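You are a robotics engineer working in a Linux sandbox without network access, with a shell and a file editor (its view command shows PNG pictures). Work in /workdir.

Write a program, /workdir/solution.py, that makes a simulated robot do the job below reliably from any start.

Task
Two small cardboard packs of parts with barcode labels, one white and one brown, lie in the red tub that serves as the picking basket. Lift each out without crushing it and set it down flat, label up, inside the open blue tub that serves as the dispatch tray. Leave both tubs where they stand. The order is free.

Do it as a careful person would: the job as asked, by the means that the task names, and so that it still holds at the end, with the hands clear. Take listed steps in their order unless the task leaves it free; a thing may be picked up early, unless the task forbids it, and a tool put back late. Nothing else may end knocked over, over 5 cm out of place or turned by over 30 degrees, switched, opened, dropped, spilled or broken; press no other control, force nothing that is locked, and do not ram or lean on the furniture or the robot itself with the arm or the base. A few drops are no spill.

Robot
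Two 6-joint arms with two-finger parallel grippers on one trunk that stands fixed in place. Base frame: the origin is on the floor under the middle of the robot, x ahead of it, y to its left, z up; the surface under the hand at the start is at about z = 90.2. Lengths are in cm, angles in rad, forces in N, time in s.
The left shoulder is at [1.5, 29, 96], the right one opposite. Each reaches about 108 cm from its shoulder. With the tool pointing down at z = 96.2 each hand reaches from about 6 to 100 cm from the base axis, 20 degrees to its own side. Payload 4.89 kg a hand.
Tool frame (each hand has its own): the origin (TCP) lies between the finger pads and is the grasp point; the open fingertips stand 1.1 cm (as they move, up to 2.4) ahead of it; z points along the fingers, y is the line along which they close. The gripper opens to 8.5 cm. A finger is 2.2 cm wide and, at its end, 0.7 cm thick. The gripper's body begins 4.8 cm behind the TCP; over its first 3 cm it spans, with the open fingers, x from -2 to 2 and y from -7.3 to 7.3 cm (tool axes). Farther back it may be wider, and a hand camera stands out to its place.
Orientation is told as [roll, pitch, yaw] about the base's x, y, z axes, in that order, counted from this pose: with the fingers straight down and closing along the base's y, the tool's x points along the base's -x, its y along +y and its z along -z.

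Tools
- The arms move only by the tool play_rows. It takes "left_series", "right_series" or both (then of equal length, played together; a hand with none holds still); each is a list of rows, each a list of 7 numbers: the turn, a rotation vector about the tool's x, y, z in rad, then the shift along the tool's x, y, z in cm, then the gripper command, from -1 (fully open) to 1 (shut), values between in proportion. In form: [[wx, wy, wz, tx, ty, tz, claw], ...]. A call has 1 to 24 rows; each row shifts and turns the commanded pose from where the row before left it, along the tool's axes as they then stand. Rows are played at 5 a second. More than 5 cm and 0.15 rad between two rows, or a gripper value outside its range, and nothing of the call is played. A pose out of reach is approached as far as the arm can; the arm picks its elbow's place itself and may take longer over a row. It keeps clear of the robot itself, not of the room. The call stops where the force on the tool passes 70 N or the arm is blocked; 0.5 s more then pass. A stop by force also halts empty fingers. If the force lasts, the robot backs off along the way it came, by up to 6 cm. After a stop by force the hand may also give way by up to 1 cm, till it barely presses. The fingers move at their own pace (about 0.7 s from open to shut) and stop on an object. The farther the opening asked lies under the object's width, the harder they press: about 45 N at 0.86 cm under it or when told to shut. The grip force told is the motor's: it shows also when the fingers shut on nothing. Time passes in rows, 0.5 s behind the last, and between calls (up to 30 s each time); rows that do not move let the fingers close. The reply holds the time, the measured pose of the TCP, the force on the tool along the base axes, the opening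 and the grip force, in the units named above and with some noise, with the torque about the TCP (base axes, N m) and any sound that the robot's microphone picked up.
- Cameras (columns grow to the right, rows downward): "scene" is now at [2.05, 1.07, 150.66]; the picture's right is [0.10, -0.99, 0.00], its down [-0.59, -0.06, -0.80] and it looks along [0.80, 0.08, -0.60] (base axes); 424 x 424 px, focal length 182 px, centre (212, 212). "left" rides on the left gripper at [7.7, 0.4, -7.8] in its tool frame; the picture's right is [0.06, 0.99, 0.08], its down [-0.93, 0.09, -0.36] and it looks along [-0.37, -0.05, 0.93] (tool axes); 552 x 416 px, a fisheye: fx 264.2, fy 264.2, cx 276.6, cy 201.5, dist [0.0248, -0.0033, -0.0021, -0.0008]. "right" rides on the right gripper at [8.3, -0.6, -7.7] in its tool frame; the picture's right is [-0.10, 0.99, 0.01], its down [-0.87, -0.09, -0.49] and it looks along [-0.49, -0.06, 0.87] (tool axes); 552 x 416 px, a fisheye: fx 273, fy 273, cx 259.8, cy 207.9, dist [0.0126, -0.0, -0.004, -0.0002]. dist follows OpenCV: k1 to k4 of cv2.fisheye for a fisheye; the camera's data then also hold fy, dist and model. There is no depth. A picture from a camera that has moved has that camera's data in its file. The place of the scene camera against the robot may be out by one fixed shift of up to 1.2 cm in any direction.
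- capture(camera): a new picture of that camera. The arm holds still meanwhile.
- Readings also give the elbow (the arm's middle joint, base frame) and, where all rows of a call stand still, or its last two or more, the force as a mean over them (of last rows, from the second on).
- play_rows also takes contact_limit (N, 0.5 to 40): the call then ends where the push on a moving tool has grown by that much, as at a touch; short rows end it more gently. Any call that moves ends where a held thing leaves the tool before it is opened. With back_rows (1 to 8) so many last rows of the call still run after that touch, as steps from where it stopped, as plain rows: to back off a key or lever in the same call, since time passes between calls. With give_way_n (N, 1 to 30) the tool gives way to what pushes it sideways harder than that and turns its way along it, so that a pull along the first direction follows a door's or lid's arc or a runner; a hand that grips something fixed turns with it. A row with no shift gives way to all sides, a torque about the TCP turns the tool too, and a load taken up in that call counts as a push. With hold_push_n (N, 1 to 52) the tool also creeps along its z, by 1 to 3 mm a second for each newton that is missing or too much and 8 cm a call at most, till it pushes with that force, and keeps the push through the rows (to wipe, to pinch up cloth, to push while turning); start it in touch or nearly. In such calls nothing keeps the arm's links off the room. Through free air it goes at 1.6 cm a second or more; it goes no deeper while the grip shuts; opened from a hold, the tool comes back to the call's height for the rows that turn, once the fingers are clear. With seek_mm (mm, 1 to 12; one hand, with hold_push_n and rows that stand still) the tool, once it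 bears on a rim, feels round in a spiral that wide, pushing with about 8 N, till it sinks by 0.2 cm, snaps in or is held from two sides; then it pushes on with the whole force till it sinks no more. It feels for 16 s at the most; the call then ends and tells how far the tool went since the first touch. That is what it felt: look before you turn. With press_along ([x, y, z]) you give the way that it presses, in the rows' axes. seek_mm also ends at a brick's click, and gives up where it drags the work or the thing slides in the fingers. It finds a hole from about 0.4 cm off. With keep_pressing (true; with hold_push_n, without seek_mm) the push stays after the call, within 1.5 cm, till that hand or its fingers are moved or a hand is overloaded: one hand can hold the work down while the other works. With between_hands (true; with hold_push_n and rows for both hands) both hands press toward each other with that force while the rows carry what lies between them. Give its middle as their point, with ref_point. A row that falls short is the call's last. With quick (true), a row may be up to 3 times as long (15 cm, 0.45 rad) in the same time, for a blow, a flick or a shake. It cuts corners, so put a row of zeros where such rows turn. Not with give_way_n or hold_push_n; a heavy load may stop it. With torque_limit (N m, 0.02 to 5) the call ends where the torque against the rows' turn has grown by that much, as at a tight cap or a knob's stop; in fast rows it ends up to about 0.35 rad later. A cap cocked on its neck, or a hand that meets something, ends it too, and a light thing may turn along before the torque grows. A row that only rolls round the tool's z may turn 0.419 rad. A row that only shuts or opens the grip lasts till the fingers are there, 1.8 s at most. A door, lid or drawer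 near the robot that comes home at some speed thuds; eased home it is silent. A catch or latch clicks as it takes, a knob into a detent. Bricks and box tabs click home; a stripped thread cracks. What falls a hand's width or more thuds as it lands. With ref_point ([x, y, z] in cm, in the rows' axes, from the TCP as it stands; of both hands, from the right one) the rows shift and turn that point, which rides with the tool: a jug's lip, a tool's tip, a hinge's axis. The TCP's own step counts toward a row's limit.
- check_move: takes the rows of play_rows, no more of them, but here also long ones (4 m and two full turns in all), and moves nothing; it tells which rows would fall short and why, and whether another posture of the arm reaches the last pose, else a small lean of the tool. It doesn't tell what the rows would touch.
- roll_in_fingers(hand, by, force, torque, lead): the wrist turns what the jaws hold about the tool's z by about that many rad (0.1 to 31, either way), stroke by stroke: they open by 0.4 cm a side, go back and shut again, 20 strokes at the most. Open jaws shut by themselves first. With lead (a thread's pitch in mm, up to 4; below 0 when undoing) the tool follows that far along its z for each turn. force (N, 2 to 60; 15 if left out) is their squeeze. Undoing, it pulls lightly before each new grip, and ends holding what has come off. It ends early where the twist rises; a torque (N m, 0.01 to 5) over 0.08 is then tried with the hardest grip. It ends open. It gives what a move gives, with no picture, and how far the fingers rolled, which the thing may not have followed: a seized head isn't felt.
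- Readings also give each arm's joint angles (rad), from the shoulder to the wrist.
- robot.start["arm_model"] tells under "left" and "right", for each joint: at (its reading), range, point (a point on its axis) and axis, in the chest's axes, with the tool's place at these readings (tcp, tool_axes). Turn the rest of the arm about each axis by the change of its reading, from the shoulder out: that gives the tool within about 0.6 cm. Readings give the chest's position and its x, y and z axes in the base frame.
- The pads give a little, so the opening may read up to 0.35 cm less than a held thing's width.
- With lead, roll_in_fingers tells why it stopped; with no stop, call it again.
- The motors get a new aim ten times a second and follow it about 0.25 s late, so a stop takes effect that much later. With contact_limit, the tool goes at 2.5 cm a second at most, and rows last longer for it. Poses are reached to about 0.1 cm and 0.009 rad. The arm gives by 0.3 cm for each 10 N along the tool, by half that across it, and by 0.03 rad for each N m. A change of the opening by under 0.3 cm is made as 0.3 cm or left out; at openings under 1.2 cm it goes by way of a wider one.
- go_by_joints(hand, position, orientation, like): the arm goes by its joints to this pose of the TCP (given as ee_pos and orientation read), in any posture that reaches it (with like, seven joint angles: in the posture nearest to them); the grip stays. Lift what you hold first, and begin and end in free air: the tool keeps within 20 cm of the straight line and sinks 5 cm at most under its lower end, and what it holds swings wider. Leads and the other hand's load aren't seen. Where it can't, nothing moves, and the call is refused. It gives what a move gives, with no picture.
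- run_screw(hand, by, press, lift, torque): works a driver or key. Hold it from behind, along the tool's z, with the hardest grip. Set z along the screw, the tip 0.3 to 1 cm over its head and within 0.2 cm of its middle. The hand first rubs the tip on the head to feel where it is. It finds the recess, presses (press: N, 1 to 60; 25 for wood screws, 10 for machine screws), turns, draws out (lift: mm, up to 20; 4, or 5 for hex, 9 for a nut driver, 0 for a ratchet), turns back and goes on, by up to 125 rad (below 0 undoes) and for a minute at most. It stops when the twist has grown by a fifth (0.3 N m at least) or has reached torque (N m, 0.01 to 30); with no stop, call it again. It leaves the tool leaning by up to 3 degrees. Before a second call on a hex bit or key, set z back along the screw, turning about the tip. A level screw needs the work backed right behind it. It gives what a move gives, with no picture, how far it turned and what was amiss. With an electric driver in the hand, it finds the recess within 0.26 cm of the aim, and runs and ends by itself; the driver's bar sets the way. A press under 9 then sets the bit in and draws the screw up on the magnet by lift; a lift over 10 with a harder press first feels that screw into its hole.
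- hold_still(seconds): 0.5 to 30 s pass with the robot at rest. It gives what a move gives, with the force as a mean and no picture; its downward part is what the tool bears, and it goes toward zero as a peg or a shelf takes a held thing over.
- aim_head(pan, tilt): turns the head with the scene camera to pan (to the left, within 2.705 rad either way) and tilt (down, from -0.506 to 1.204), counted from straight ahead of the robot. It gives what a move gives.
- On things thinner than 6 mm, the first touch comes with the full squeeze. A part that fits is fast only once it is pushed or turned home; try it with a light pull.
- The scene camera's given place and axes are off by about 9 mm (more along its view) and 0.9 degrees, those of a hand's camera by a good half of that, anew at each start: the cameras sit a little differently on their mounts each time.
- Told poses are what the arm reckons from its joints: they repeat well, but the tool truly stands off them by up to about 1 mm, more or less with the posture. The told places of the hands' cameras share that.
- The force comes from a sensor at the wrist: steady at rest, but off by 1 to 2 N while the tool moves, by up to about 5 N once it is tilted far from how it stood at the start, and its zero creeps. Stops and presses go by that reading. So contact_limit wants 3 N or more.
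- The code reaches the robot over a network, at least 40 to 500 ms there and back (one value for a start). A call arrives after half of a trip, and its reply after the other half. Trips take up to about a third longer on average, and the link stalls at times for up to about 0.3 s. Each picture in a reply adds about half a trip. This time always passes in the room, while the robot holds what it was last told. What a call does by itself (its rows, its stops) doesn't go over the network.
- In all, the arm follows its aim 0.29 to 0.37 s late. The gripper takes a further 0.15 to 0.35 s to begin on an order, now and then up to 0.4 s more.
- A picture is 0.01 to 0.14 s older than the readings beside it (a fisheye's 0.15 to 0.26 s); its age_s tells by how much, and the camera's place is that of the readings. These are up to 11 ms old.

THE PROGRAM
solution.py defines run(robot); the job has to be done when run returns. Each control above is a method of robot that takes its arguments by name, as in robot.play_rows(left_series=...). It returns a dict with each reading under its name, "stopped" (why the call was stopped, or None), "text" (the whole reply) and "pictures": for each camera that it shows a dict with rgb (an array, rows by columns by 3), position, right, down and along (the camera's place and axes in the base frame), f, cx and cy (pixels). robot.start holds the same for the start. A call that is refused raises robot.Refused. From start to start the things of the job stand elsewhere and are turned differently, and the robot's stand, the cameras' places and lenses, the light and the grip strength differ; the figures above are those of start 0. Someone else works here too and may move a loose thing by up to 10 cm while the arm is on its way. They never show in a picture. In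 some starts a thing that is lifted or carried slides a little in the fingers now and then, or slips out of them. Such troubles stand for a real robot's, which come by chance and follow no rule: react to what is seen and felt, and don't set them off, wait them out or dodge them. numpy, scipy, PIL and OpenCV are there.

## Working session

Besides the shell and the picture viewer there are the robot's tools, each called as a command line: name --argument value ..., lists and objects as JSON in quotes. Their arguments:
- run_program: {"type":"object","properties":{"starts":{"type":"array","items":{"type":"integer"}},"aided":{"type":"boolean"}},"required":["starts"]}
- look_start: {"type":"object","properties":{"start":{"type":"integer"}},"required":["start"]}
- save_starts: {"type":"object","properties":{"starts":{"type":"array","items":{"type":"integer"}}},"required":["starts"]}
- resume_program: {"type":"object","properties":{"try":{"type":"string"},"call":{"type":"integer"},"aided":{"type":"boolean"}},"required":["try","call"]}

Start 0 reads:
t: 0.0
left_ee_pos: [45.22, 14.35, 123.6]
left_orientation: [0.0, 0.0, 0.0]
left_contact_force: [0.0, 0.0, 0.0]
left_wrist_torque: [0.0, 0.0, 0.0]
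left_gripper_width: 8.51
left_gripper_force: 0.0
left_joint angles: [0.332, -0.047, 0.0, 1.377, 1.33, 1.571, 0.332]
left_elbow: [3.9, 42.01, 138.5]
right_ee_pos: [55.93, -29.86, 118.54]
right_orientation: [0.0, 0.0, 0.0]
right_contact_force: [0.0, 0.0, 0.0]
right_wrist_torque: [0.0, 0.0, 0.0]
right_gripper_width: 8.51
right_gripper_force: 0.1
right_joint angles: [-0.024, 0.016, 0.0, 1.449, 1.463, 1.571, -0.024]
right_elbow: [6.68, -41.31, 138.48]
chest position: [-0.0, 0.0, 96.0]
chest axes: [[1.0, 0.0, 0.0], [0.0, 1.0, 0.0], [0.0, 0.0, 1.0]]
head pan, tilt: [0.099, 0.639]
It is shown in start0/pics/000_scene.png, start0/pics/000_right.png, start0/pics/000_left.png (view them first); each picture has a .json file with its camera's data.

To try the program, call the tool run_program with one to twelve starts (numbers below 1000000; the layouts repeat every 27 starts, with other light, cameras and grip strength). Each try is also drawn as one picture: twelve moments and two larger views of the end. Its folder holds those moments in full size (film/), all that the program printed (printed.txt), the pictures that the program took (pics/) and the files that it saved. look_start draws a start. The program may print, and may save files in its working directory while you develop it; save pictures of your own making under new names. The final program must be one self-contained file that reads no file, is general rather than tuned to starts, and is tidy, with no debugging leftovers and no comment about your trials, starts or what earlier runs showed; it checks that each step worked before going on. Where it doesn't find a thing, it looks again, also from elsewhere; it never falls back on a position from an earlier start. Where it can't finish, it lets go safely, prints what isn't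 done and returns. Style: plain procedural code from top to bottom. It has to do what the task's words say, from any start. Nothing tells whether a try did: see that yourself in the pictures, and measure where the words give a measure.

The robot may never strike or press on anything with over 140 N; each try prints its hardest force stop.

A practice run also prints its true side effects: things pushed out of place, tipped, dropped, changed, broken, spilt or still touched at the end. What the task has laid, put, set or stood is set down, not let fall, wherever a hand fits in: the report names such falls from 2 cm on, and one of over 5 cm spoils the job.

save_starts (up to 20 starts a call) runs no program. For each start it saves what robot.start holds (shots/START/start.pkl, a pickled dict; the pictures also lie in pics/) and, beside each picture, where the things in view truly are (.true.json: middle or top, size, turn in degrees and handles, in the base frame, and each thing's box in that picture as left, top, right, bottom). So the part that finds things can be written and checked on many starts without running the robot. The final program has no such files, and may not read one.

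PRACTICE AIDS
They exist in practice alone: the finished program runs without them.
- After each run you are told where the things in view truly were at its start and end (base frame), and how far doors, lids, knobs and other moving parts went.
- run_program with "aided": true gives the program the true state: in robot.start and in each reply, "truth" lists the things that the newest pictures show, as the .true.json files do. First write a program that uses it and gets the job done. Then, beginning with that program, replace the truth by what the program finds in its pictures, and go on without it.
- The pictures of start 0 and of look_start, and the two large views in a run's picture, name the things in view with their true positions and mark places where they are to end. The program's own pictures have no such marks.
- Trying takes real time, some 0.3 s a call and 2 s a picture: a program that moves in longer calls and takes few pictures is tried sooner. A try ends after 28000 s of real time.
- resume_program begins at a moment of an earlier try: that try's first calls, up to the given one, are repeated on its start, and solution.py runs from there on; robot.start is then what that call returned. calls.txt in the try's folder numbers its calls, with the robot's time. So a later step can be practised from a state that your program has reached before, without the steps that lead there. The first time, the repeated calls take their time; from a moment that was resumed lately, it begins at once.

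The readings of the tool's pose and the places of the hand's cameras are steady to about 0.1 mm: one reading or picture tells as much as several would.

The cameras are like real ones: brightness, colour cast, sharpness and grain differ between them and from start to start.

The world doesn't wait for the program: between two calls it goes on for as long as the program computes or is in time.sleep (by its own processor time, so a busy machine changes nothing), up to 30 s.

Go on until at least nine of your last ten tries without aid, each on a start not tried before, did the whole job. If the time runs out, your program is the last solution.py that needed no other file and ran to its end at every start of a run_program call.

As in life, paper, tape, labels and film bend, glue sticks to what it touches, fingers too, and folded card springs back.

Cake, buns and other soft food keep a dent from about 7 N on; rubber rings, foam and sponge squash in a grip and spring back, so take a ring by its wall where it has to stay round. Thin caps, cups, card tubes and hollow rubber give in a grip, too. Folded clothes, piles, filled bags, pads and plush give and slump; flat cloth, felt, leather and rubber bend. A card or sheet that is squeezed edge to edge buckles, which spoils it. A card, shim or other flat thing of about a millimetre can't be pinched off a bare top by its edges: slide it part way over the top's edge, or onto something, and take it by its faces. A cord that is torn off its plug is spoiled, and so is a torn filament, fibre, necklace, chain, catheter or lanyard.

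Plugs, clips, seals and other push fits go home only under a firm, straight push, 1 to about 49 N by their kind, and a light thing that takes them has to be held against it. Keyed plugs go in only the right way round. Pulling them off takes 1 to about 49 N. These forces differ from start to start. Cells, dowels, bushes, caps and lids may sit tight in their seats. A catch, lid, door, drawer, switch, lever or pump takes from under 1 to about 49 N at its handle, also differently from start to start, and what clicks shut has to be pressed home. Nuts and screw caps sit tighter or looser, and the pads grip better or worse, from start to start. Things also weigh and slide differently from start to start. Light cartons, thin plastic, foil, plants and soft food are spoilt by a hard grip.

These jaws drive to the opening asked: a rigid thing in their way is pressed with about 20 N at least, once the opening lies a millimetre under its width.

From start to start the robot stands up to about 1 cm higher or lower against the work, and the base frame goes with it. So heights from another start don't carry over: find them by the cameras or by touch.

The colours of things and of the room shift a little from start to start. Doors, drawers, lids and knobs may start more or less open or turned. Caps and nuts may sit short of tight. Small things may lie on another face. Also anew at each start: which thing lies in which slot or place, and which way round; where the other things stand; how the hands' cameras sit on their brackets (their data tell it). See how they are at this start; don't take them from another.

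```bash
cd /workdir; ls -laR . | head -50; cat start0/pics/*.json; nproc; python3 -V; pip list 2>/dev/null
```

```text
.:
total 16
drwxr-xr-x  4 agent agent 4096 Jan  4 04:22 .
drwxr-xr-x 22 root  root  4096 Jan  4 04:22 ..
drwxr-xr-x  2 agent agent 4096 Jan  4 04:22 pics
drwxr-xr-x  3 agent agent 4096 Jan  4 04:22 start0

./pics:
total 8
drwxr-xr-x 2 agent agent 4096 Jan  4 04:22 .
drwxr-xr-x 4 agent agent 4096 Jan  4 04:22 ..

./start0:
total 12
drwxr-xr-x 3 agent agent 4096 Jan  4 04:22 .
drwxr-xr-x 4 agent agent 4096 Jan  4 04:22 ..
drwxr-xr-x 2 agent agent 4096 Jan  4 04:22 pics

./start0/pics:
total 868
drwxr-xr-x 2 agent agent   4096 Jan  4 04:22 .
drwxr-xr-x 3 agent agent   4096 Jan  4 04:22 ..
-rw-r--r-- 1 agent agent    274 Jan  1  1970 000_left.json
-rw-r--r-- 1 agent agent 312179 Jan  1  1970 000_left.png
-rw-r--r-- 1 agent agent    271 Jan  1  1970 000_right.json
-rw-r--r-- 1 agent agent 298456 Jan  1  1970 000_right.png
-rw-r--r-- 1 agent agent    193 Jan  1  1970 000_scene.json
-rw-r--r-- 1 agent agent 250345 Jan  1  1970 000_scene.png
{"position": [37.54, 14.65, 131.49], "right": [-0.0631, 0.995, -0.0781], "down": [0.9272, 0.0875, 0.3643], "along": [0.3693, -0.0494, -0.928], "f": 264.2, "cx": 276.6, "cy": 201.5, "fy": 264.2, "dist": [0.0248, -0.0033, -0.0021, -0.0008], "model": "fisheye", "age_s": 0.244}{"position": [47.6, -30.44, 126.33], "right": [0.105, 0.9944, -0.0098], "down": [0.8679, -0.0868, 0.4891], "along": [0.4855, -0.0599, -0.8722], "f": 273.0, "cx": 259.8, "cy": 207.9, "fy": 273.0, "dist": [0.0126, -0.0, -0.004, -0.0002], "model": "fisheye", "age_s": 0.169}{"position": [2.05, 1.07, 150.66], "right": [0.0995, -0.995, 0.0], "down": [-0.5939, -0.0594, -0.8024], "along": [0.7984, 0.0799, -0.5969], "f": 182.5, "cx": 212.0, "cy": 212.0, "age_s": 0.053}2
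Python 3.13.15
```

View /workdir/start0/pics/000_scene.png

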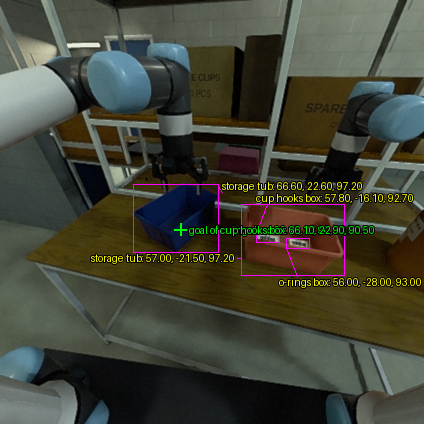

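View /workdir/start0/pics/000_right.png

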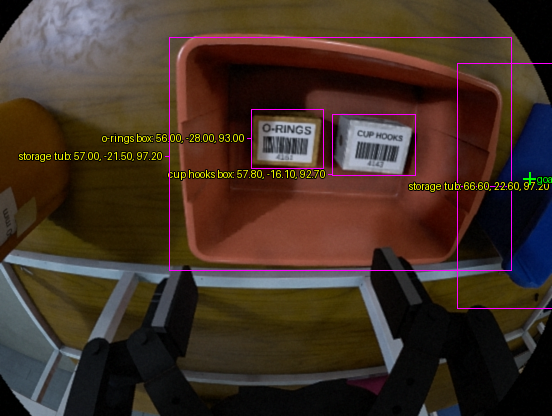

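View /workdir/start0/pics/000_left.png

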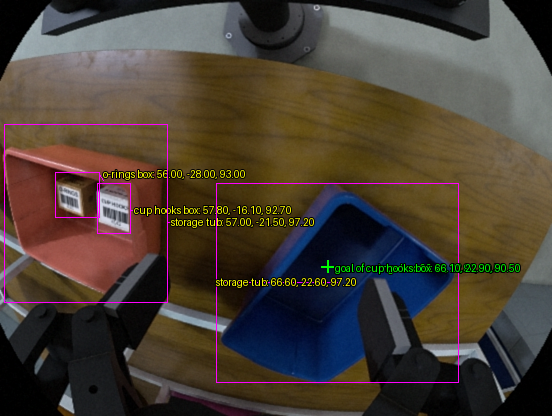

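save_starts --starts '[0,1,2,3,4,5,6,7,8,9,10,11,12,13]'

```text
shots/0: start.pkl, pics/000_scene.true.json, pics/000_right.true.json, pics/000_left.true.json
shots/1: start.pkl, pics/000_scene.true.json, pics/000_right.true.json, pics/000_left.true.json
shots/2: start.pkl, pics/000_scene.true.json, pics/000_right.true.json, pics/000_left.true.json
shots/3: start.pkl, pics/000_scene.true.json, pics/000_right.true.json, pics/000_left.true.json
shots/4: start.pkl, pics/000_scene.true.json, pics/000_right.true.json, pics/000_left.true.json
shots/5: start.pkl, pics/000_scene.true.json, pics/000_right.true.json, pics/000_left.true.json
shots/6: start.pkl, pics/000_scene.true.json, pics/000_right.true.json, pics/000_left.true.json
shots/7: start.pkl, pics/000_scene.true.json, pics/000_right.true.json, pics/000_left.true.json
shots/8: start.pkl, pics/000_scene.true.json, pics/000_right.true.json, pics/000_left.true.json
shots/9: start.pkl, pics/000_scene.true.json, pics/000_right.true.json, pics/000_left.true.json
shots/10: start.pkl, pics/000_scene.true.json, pics/000_right.true.json, pics/000_left.true.json
shots/11: start.pkl, pics/000_scene.true.json, pics/000_right.true.json, pics/000_left.true.json
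shots/12: start.pkl, pics/000_scene.true.json, pics/000_right.true.json, pics/000_left.true.json
shots/13: start.pkl, pics/000_scene.true.json, pics/000_right.true.json, pics/000_left.true.json
```

```bash
cd /workdir; cat shots/0/pics/000_scene.true.json; echo; python3 -c "
import pickle, json
s=pickle.load(open('shots/0/start.pkl','rb'))
for k,v in s.items():
    if k=='pictures':
        for c,p in v.items(): print(c,{a:(b if a!='rgb' else b.shape) for a,b in p.items()})
    else: print(k,':',v)
"
```

```text
{"time_s": 0.0, "things": [{"name": "o-rings box", "centre": [56.0, -28.0, 93.0], "size": [8.0, 6.0, 5.0], "yaw": 81.0, "tilt": 0, "foot_top_z": [90.5, 95.5], "box": [286, 238, 309, 248]}, {"name": "tub blue", "top": [66.1, 22.9, 90.5], "size": [26.2, 17.4], "yaw": -28.0}, {"name": "cup hooks box", "centre": [57.8, -16.1, 92.7], "size": [9.0, 6.5, 4.5], "yaw": 81.0, "tilt": 0, "foot_top_z": [90.5, 95.0], "box": [256, 233, 279, 242]}, {"name": "storage tub", "centre": [57.0, -21.5, 97.2], "size": [33.5, 22.5, 14.1], "yaw": 81.0, "tilt": 0, "foot_top_z": [90.2, 104.3], "box": [241, 204, 344, 275]}, {"name": "storage tub", "centre": [66.6, 22.6, 97.2], "size": [33.5, 22.5, 14.1], "yaw": -28.0, "tilt": 0, "foot_top_z": [90.2, 104.3], "box": [133, 184, 218, 252]}]}
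stopped : None
text : t: 0.0
left_ee_pos: [45.22, 14.35, 123.6]
left_orientation: [0.0, 0.0, 0.0]
left_contact_force: [0.0, 0.0, 0.0]
left_wrist_torque: [0.0, 0.0, 0.0]
left_gripper_width: 8.51
left_gripper_force: 0.0
left_joint angles: [0.332, -0.047, 0.0, 1.377, 1.33, 1.571, 0.332]
left_elbow: [3.9, 42.01, 138.5]
right_ee_pos: [55.93, -29.86, 118.54]
right_orientation: [0.0, 0.0, 0.0]
right_contact_force: [0.0, 0.0, 0.0]
right_wrist_torque: [0.0, 0.0, 0.0]
right_gripper_width: 8.51
right_gripper_force: 0.1
right_joint angles: [-0.024, 0.016, 0.0, 1.449, 1.463, 1.571, -0.024]
right_elbow: [6.68, -41.31, 138.48]
chest position: [-0.0, 0.0, 96.0]
chest axes: [[1.0, 0.0, 0.0], [0.0, 1.0, 0.0], [0.0, 0.0, 1.0]]
head pan, tilt: [0.099, 0.639]
t : 0.0
left_ee_pos : [45.22, 14.35, 123.6]
left_orientation : [0.0, 0.0, 0.0]
left_contact_force : [0.0, 0.0, 0.0]
left_wrist_torque : [0.0, 0.0, 0.0]
left_gripper_width : 8.51
left_gripper_force : 0.0
left_joint angles : [0.332, -0.047, 0.0, 1.377, 1.33, 1.571, 0.332]
left_elbow : [3.9, 42.01, 138.5]
right_ee_pos : [55.93, -29.86, 118.54]
right_orientation : [0.0, 0.0, 0.0]
right_contact_force : [0.0, 0.0, 0.0]
right_wrist_torque : [0.0, 0.0, 0.0]
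right_gripper_width : 8.51
right_gripper_force : 0.1
right_joint angles : [-0.024, 0.016, 0.0, 1.449, 1.463, 1.571, -0.024]
right_elbow : [6.68, -41.31, 138.48]
chest position : [-0.0, 0.0, 96.0]
chest axes : [[1.0, 0.0, 0.0], [0.0, 1.0, 0.0], [0.0, 0.0, 1.0]]
head pan, tilt : [0.099, 0.639]
scene {'position': array([  2.05,   1.07, 150.66]), 'right': array([ 0.0995, -0.995 ,  0.    ]), 'down': array([-0.5939, -0.0594, -0.8024]), 'along': array([ 0.7984,  0.0799, -0.5969]), 'f': 182.5, 'cx': 212.0, 'cy': 212.0, 'age_s': 0.053, 'rgb': (424, 424, 3)}
right {'position': array([ 47.6 , -30.44, 126.33]), 'right': array([ 0.105 ,  0.9944, -0.0098]), 'down': array([ 0.8679, -0.0868,  0.4891]), 'along': array([ 0.4855, -0.0599, -0.8722]), 'f': 273.0, 'cx': 259.8, 'cy': 207.9, 'fy': 273.0, 'dist': array([ 0.0126, -0.    , -0.004 , -0.0002]), 'model': 'fisheye', 'age_s': 0.169, 'rgb': (416, 552, 3)}
left {'position': array([ 37.54,  14.65, 131.49]), 'right': array([-0.0631,  0.995 , -0.0781]), 'down': array([0.9272, 0.0875, 0.3643]), 'along': array([ 0.3693, -0.0494, -0.928 ]), 'f': 264.2, 'cx': 276.6, 'cy': 201.5, 'fy': 264.2, 'dist': array([ 0.0248, -0.0033, -0.0021, -0.0008]), 'model': 'fisheye', 'age_s': 0.244, 'rgb': (416, 552, 3)}
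arm_model : {'left': {'at': [0.33109, -0.04677, 0.0, 1.37619, 1.32942, 1.57062, 0.33144], 'range': [[-2.96706, 2.96706], [-1.65806, 1.95477], [0.0, 0.0], [0.03491, 2.86234], [-1.15192, 4.76475], [-2.96706, 2.96706], [-3.05433, 3.05433]], 'point': [[6.0, 42.0, 0.0], [1.51, 28.95, 0.0], [1.51, 28.95, 0.0], [3.9, 41.98, 42.45], [39.89, 29.61, 51.82], [35.77, 17.6, 51.82], [45.22, 14.35, 41.82]], 'axis': [[0.0, 0.0, -1.0], [0.3251, 0.9457, 0.0], [0.0, 0.0, 0.0], [0.3251, 0.9457, 0.0], [-0.3251, -0.9457, 0.0], [0.9457, -0.3251, -0.0001], [0.0001, 0.0001, 1.0]], 'slides': [False, False, False, False, False, False, False], 'tcp': [45.22, 14.35, 27.61], 'tool_axes': [[-1.0, -0.0003, 0.0001], [-0.0003, 1.0, -0.0001], [-0.0001, -0.0001, -1.0]]}, 'right': {'at': [-0.02496, 0.01484, 0.0, 1.44775, 1.46328, 1.57149, -0.02496], 'range': [[-2.96706, 2.96706], [-1.65806, 1.95477], [0.0, 0.0], [0.03491, 2.86234], [-1.15192, 4.76475], [-2.96706, 2.96706], [-3.05433, 3.05433]], 'point': [[6.0, -42.0, 0.0], [6.35, -28.2, 0.0], [6.35, -28.2, 0.0], [6.65, -41.32, 42.5], [45.61, -42.29, 46.72], [45.93, -29.59, 46.73], [55.93, -29.85, 36.73]], 'axis': [[0.0, 0.0, 1.0], [0.025, 0.9997, 0.0], [0.0, 0.0, 0.0], [0.025, 0.9997, 0.0], [-0.025, -0.9997, 0.0], [-0.9997, 0.025, -0.0006], [0.0005, -0.0007, -1.0]], 'slides': [False, False, False, False, False, False, False], 'tcp': [55.94, -29.86, 22.53], 'tool_axes': [[-1.0, 0.0001, -0.0005], [0.0001, 1.0, -0.0007], [0.0005, -0.0007, -1.0]]}}
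```

```bash
cd /workdir; python3 -c "
import pickle, json, numpy as np
from PIL import Image
ims=[]
for i in range(14):
    s=pickle.load(open(f'shots/{i}/start.pkl','rb'))
    T={}
    for c in ['scene','left','right']:
        for t in json.load(open(f'shots/{i}/pics/000_{c}.true.json'))['things']:
            T[(t['name'],tuple(t.get('centre',t.get('top'))))]=t
    print(i,s['left_ee_pos'],s['right_ee_pos'],s['left_orientation'],s['right_orientation'],s['head pan, tilt'])
    for k,t in sorted(T.items()): print('    ',k,t['size'],t['yaw'],t.get('tilt'),t.get('foot_top_z'))
    row=np.concatenate([s['pictures']['scene']['rgb'][:416],s['pictures']['left']['rgb'],s['pictures']['right']['rgb']],1)
    ims.append(row)
for k in range(0,14,4):
    Image.fromarray(np.concatenate(ims[k:k+4],0)).save(f'pics/m{k}.png')
"
```

```text
0 [45.22, 14.35, 123.6] [55.93, -29.86, 118.54] [0.0, 0.0, 0.0] [0.0, 0.0, 0.0] [0.099, 0.639]
     ('cup hooks box', (57.8, -16.1, 92.7)) [9.0, 6.5, 4.5] 81.0 0 [90.5, 95.0]
     ('o-rings box', (56.0, -28.0, 93.0)) [8.0, 6.0, 5.0] 81.0 0 [90.5, 95.5]
     ('storage tub', (57.0, -21.5, 97.2)) [33.5, 22.5, 14.1] 81.0 0 [90.2, 104.3]
     ('storage tub', (66.6, 22.6, 97.2)) [33.5, 22.5, 14.1] -28.0 0 [90.2, 104.3]
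     ('tub blue', (66.1, 22.9, 90.5)) [26.2, 17.4] -28.0 None None
1 [47.88, 50.28, 123.81] [47.36, 2.93, 115.93] [0.0, 0.0, 0.0] [0.0, 0.0, 0.0] [0.232, 0.77]
     ('cup hooks box', (60.4, 53.3, 92.7)) [9.0, 6.5, 4.5] 112.0 0 [90.5, 95.0]
     ('o-rings box', (64.8, 42.1, 93.0)) [8.0, 6.0, 5.0] 112.0 0 [90.5, 95.5]
     ('storage tub', (52.3, -6.0, 97.2)) [33.5, 22.5, 14.1] 105.0 0 [90.2, 104.3]
     ('storage tub', (62.4, 48.1, 97.2)) [33.5, 22.5, 14.1] 112.0 0 [90.2, 104.3]
     ('tub blue', (52.5, -6.5, 90.5)) [26.2, 17.4] 105.0 None None
2 [56.83, 46.28, 117.46] [51.26, -28.21, 117.51] [0.0, 0.0, 0.0] [0.0, 0.0, 0.0] [0.239, 0.92]
     ('cup hooks box', (61.4, 1.0, 92.1)) [9.0, 6.5, 4.5] 106.0 0 [89.9, 94.4]
     ('kraft paper roll', (70.2, -62.0, 101.6)) [22.4, 22.4, 24.0] 78.0 0 [89.6, 113.6]
     ('o-rings box', (64.7, -10.6, 92.4)) [8.0, 6.0, 5.0] 106.0 0 [89.9, 94.9]
     ('storage tub', (50.1, 37.9, 96.6)) [33.5, 22.5, 14.1] 77.0 0 [89.6, 103.7]
     ('storage tub', (62.9, -4.3, 96.6)) [33.5, 22.5, 14.1] 106.0 0 [89.6, 103.7]
     ('tub blue', (50.0, 37.5, 89.9)) [26.2, 17.4] 77.0 None NoneTraceback (most recent call last):
  File "<string>", line 12, in <module>
    for k,t in sorted(T.items()): print('    ',k,t['size'],t['yaw'],t.get('tilt'),t.get('foot_top_z'))
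                                                 ~^^^^^^^^
KeyError: 'size'
```

```bash
cd /workdir; python3 -c "
import pickle, json, numpy as np
from PIL import Image
ims=[]
for i in range(14):
    s=pickle.load(open(f'shots/{i}/start.pkl','rb'))
    T={}
    for c in ['scene','left','right']:
        for t in json.load(open(f'shots/{i}/pics/000_{c}.true.json'))['things']:
            T[(t['name'],tuple(t.get('centre',t.get('top',[]))))]=t
    print(i,s['left_ee_pos'],s['right_ee_pos'],s['left_orientation'],s['right_orientation'],s['head pan, tilt'])
    for k,t in sorted(T.items()): print('    ',k,t.get('size',t),t.get('yaw'),t.get('tilt'),t.get('foot_top_z'))
    row=np.concatenate([s['pictures']['scene']['rgb'][:416],s['pictures']['left']['rgb'],s['pictures']['right']['rgb']],1)
    ims.append(row)
for k in range(0,14,4):
    Image.fromarray(np.concatenate(ims[k:k+4],0)).save(f'pics/m{k}.png')
"
```

```text
0 [45.22, 14.35, 123.6] [55.93, -29.86, 118.54] [0.0, 0.0, 0.0] [0.0, 0.0, 0.0] [0.099, 0.639]
     ('cup hooks box', (57.8, -16.1, 92.7)) [9.0, 6.5, 4.5] 81.0 0 [90.5, 95.0]
     ('o-rings box', (56.0, -28.0, 93.0)) [8.0, 6.0, 5.0] 81.0 0 [90.5, 95.5]
     ('storage tub', (57.0, -21.5, 97.2)) [33.5, 22.5, 14.1] 81.0 0 [90.2, 104.3]
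     ('storage tub', (66.6, 22.6, 97.2)) [33.5, 22.5, 14.1] -28.0 0 [90.2, 104.3]
     ('tub blue', (66.1, 22.9, 90.5)) [26.2, 17.4] -28.0 None None
1 [47.88, 50.28, 123.81] [47.36, 2.93, 115.93] [0.0, 0.0, 0.0] [0.0, 0.0, 0.0] [0.232, 0.77]
     ('cup hooks box', (60.4, 53.3, 92.7)) [9.0, 6.5, 4.5] 112.0 0 [90.5, 95.0]
     ('o-rings box', (64.8, 42.1, 93.0)) [8.0, 6.0, 5.0] 112.0 0 [90.5, 95.5]
     ('storage tub', (52.3, -6.0, 97.2)) [33.5, 22.5, 14.1] 105.0 0 [90.2, 104.3]
     ('storage tub', (62.4, 48.1, 97.2)) [33.5, 22.5, 14.1] 112.0 0 [90.2, 104.3]
     ('tub blue', (52.5, -6.5, 90.5)) [26.2, 17.4] 105.0 None None
2 [56.83, 46.28, 117.46] [51.26, -28.21, 117.51] [0.0, 0.0, 0.0] [0.0, 0.0, 0.0] [0.239, 0.92]
     ('cup hooks box', (61.4, 1.0, 92.1)) [9.0, 6.5, 4.5] 106.0 0 [89.9, 94.4]
     ('kraft paper roll', (70.2, -62.0, 101.6)) [22.4, 22.4, 24.0] 78.0 0 [89.6, 113.6]
     ('o-rings box', (64.7, -10.6, 92.4)) [8.0, 6.0, 5.0] 106.0 0 [89.9, 94.9]
     ('storage tub', (50.1, 37.9, 96.6)) [33.5, 22.5, 14.1] 77.0 0 [89.6, 103.7]
     ('storage tub', (62.9, -4.3, 96.6)) [33.5, 22.5, 14.1] 106.0 0 [89.6, 103.7]
     ('tub blue', (50.0, 37.5, 89.9)) [26.2, 17.4] 77.0 None None
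     ('twine offcut', (79.9, 58.1, 89.8)) {'name': 'twine offcut', 'centre': [79.9, 58.1, 89.8], 'corners': [[79.3, 62.3, 89.8], [79.8, 54.6, 89.8], [80.9, 54.7, 89.8], [79.3, 62.3, 89.8]], 'top_z': 89.8, 'box': [569, 251, 580, 261]} None None None
3 [36.19, 42.8, 113.88] [47.39, 1.46, 113.72] [0.0, 0.0, 0.0] [0.0, 0.0, 0.0] [0.501, 0.742]
     ('cup hooks box', (49.2, 6.9, 91.8)) [9.0, 6.5, 4.5] 100.0 0 [89.5, 94.0]
     ('o-rings box', (51.3, -4.9, 92.0)) [8.0, 6.0, 5.0] 100.0 0 [89.5, 94.5]
     ('storage tub', (41.8, 65.7, 96.3)) [33.5, 22.5, 14.1] 156.0 0 [89.2, 103.3]
     ('storage tub', (50.2, 1.5, 96.3)) [33.5, 22.5, 14.1] 100.0 0 [89.2, 103.3]
4 [47.23, 30.24, 113.61] [53.31, -17.31, 118.64] [0.002, 0.0, -0.002] [0.0, 0.0, 0.0] [0.251, 0.641]
     ('cup hooks box', (58.2, -11.2, 92.9)) [9.0, 6.5, 4.5] 104.0 0 [90.6, 95.1]
     ('o-rings box', (61.0, -22.9, 93.1)) [8.0, 6.0, 5.0] 104.0 0 [90.6, 95.6]
     ('storage tub', (52.9, 43.2, 97.4)) [33.5, 22.5, 14.1] 124.0 0 [90.3, 104.4]
     ('storage tub', (59.5, -16.5, 97.4)) [33.5, 22.5, 14.1] 104.0 0 [90.3, 104.4]
     ('tub blue', (53.2, 42.8, 90.6)) [26.2, 17.4] 124.0 None None
5 [44.57, 43.81, 122.08] [38.75, 1.41, 124.07] [0.0, 0.0, 0.0] [0.002, 0.0, 0.0] [0.321, 0.656]
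     ('cup hooks box', (57.2, 9.1, 93.1)) [9.0, 6.5, 4.5] 85.0 0 [90.9, 95.4]
     ('o-rings box', (56.1, -2.8, 93.4)) [8.0, 6.0, 5.0] 85.0 0 [90.9, 95.9]
     ('storage tub', (56.7, 3.6, 97.6)) [33.5, 22.5, 14.1] 85.0 0 [90.6, 104.7]
     ('storage tub', (67.4, 59.6, 97.6)) [33.5, 22.5, 14.1] -16.0 0 [90.6, 104.7]
     ('tub blue', (66.9, 59.7, 90.9)) [26.2, 17.4] -16.0 None None
6 [38.0, 7.99, 123.27] [54.74, -44.37, 122.21] [-0.002, 0.0, 0.0] [0.0, 0.0, 0.0] [-0.202, 0.845]
     ('cup hooks box', (50.0, -19.9, 92.1)) [9.0, 6.5, 4.5] 78.0 0 [89.8, 94.3]
     ('kraft paper roll', (52.7, -78.6, 101.5)) [22.4, 22.4, 24.0] 131.0 0 [89.5, 113.5]
     ('o-rings box', (47.6, -31.6, 92.3)) [8.0, 6.0, 5.0] 78.0 0 [89.8, 94.8]
     ('storage tub', (48.7, 8.9, 96.6)) [33.5, 22.5, 14.1] 21.0 0 [89.5, 103.6]
     ('storage tub', (48.9, -25.3, 96.6)) [33.5, 22.5, 14.1] 78.0 0 [89.5, 103.6]
     ('tub blue', (48.2, 8.7, 89.8)) [26.2, 17.4] 21.0 None None
7 [52.74, 31.26, 121.16] [38.15, -7.25, 121.91] [0.0, 0.0, 0.0] [0.0, 0.0, 0.0] [0.26, 0.81]
     ('cup hooks box', (61.0, -9.2, 93.4)) [9.0, 6.5, 4.5] 78.0 0 [91.2, 95.7]
     ('o-rings box', (58.6, -21.0, 93.7)) [8.0, 6.0, 5.0] 78.0 0 [91.2, 96.2]
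     ('storage tub', (49.3, 41.0, 97.9)) [33.5, 22.5, 14.1] -43.0 0 [90.9, 105.0]
     ('storage tub', (59.9, -14.6, 97.9)) [33.5, 22.5, 14.1] 78.0 0 [90.9, 105.0]
     ('tub blue', (48.9, 41.3, 91.2)) [26.2, 17.4] -43.0 None None
8 [49.05, 27.07, 122.39] [38.45, -5.15, 120.06] [0.0, 0.0, 0.0] [0.0, 0.0, 0.0] [0.093, 0.803]
     ('cup hooks box', (63.9, 37.2, 92.5)) [9.0, 6.5, 4.5] -33.0 0 [90.3, 94.8]
     ('o-rings box', (53.8, 43.7, 92.8)) [8.0, 6.0, 5.0] -33.0 0 [90.3, 95.3]
     ('storage tub', (59.3, 40.2, 97.0)) [33.5, 22.5, 14.1] -33.0 0 [90.0, 104.1]
     ('storage tub', (60.9, -25.7, 97.0)) [33.5, 22.5, 14.1] -79.0 0 [90.0, 104.1]
     ('tub blue', (60.8, -25.2, 90.3)) [26.2, 17.4] -79.0 None None
9 [58.82, 47.74, 113.45] [47.44, 2.56, 113.2] [0.0, 0.0, 0.0] [-0.002, -0.002, 0.002] [0.248, 0.878]
     ('cup hooks box', (62.5, 43.5, 92.6)) [9.0, 6.5, 4.5] 25.0 0 [90.4, 94.9]
     ('o-rings box', (51.6, 38.5, 92.9)) [8.0, 6.0, 5.0] 25.0 0 [90.4, 95.4]
     ('storage tub', (47.4, -4.1, 97.1)) [33.5, 22.5, 14.1] 108.0 0 [90.1, 104.2]
     ('storage tub', (57.5, 41.2, 97.1)) [33.5, 22.5, 14.1] 25.0 0 [90.1, 104.2]
     ('tub blue', (47.5, -4.6, 90.4)) [26.2, 17.4] 108.0 None None
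     ('twine length', (88.5, 59.8, 90.3)) {'name': 'twine length', 'centre': [88.5, 59.8, 90.3], 'corners': [[84.0, 73.4, 90.3], [90.1, 45.6, 90.3], [90.1, 45.6, 90.3], [84.0, 73.4, 90.3]], 'top_z': 90.3} None None None
10 [47.85, 39.84, 115.61] [38.31, -6.13, 120.96] [0.002, 0.0, -0.002] [0.0, 0.0, -0.001] [0.229, 0.826]
     ('cup hooks box', (47.6, -11.0, 93.3)) [9.0, 6.5, 4.5] 103.0 0 [91.0, 95.5]
     ('o-rings box', (50.3, -22.7, 93.5)) [8.0, 6.0, 5.0] 103.0 0 [91.0, 96.0]
     ('storage tub', (48.9, -16.3, 97.8)) [33.5, 22.5, 14.1] 103.0 0 [90.7, 104.8]
     ('storage tub', (58.2, 48.8, 97.8)) [33.5, 22.5, 14.1] 107.0 0 [90.7, 104.8]
     ('tub blue', (58.3, 48.3, 91.0)) [26.2, 17.4] 107.0 None None
11 [44.75, 49.13, 121.78] [47.43, 1.74, 116.5] [0.0, 0.0, 0.0] [0.0, 0.0, 0.0] [0.33, 0.885]
     ('cup hooks box', (52.9, 36.8, 92.4)) [9.0, 6.5, 4.5] -80.0 0 [90.1, 94.6]
     ('o-rings box', (50.8, 48.6, 92.6)) [8.0, 6.0, 5.0] -80.0 0 [90.1, 95.1]
     ('storage tub', (52.0, 42.2, 96.9)) [33.5, 22.5, 14.1] -80.0 0 [89.8, 103.9]
     ('storage tub', (57.5, 3.4, 96.9)) [33.5, 22.5, 14.1] 88.0 0 [89.8, 103.9]
     ('tub blue', (57.4, 2.9, 90.1)) [26.2, 17.4] 88.0 None None
12 [58.18, 30.7, 113.19] [51.3, -28.2, 113.15] [0.0, 0.0, 0.0] [0.0, 0.0, 0.0] [-0.077, 0.735]
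     ('cup hooks box', (50.3, 13.3, 91.7)) [9.0, 6.5, 4.5] -78.0 0 [89.4, 93.9]
     ('o-rings box', (47.7, 25.0, 91.9)) [8.0, 6.0, 5.0] -78.0 0 [89.4, 94.4]
     ('storage tub', (49.1, 18.7, 96.2)) [33.5, 22.5, 14.1] -78.0 0 [89.1, 103.2]
     ('storage tub', (57.0, -18.1, 96.2)) [33.5, 22.5, 14.1] 105.0 0 [89.1, 103.2]
     ('tub blue', (57.1, -18.6, 89.4)) [26.2, 17.4] 105.0 None None
     ('twine offcut', (87.1, 30.2, 89.3)) {'name': 'twine offcut', 'centre': [87.1, 30.2, 89.3], 'corners': [[86.2, 34.6, 89.3], [86.8, 26.7, 89.3], [88.2, 27.0, 89.3], [86.2, 34.6, 89.3]], 'top_z': 89.3, 'box': [517, 282, 541, 298]} None None None
13 [50.73, 60.94, 119.13] [38.76, 2.72, 119.97] [0.0, 0.0, 0.0] [0.0, -0.002, -0.002] [0.417, 0.915]
     ('cup hooks box', (54.4, 9.5, 91.8)) [9.0, 6.5, 4.5] 95.0 0 [89.6, 94.1]
     ('o-rings box', (55.5, -2.5, 92.1)) [8.0, 6.0, 5.0] 95.0 0 [89.6, 94.6]
     ('storage tub', (51.6, 52.0, 96.3)) [33.5, 22.5, 14.1] 4.0 0 [89.3, 103.4]
     ('storage tub', (54.9, 4.0, 96.3)) [33.5, 22.5, 14.1] 95.0 0 [89.3, 103.4]
     ('tub blue', (51.1, 51.9, 89.6)) [26.2, 17.4] 4.0 None None
```

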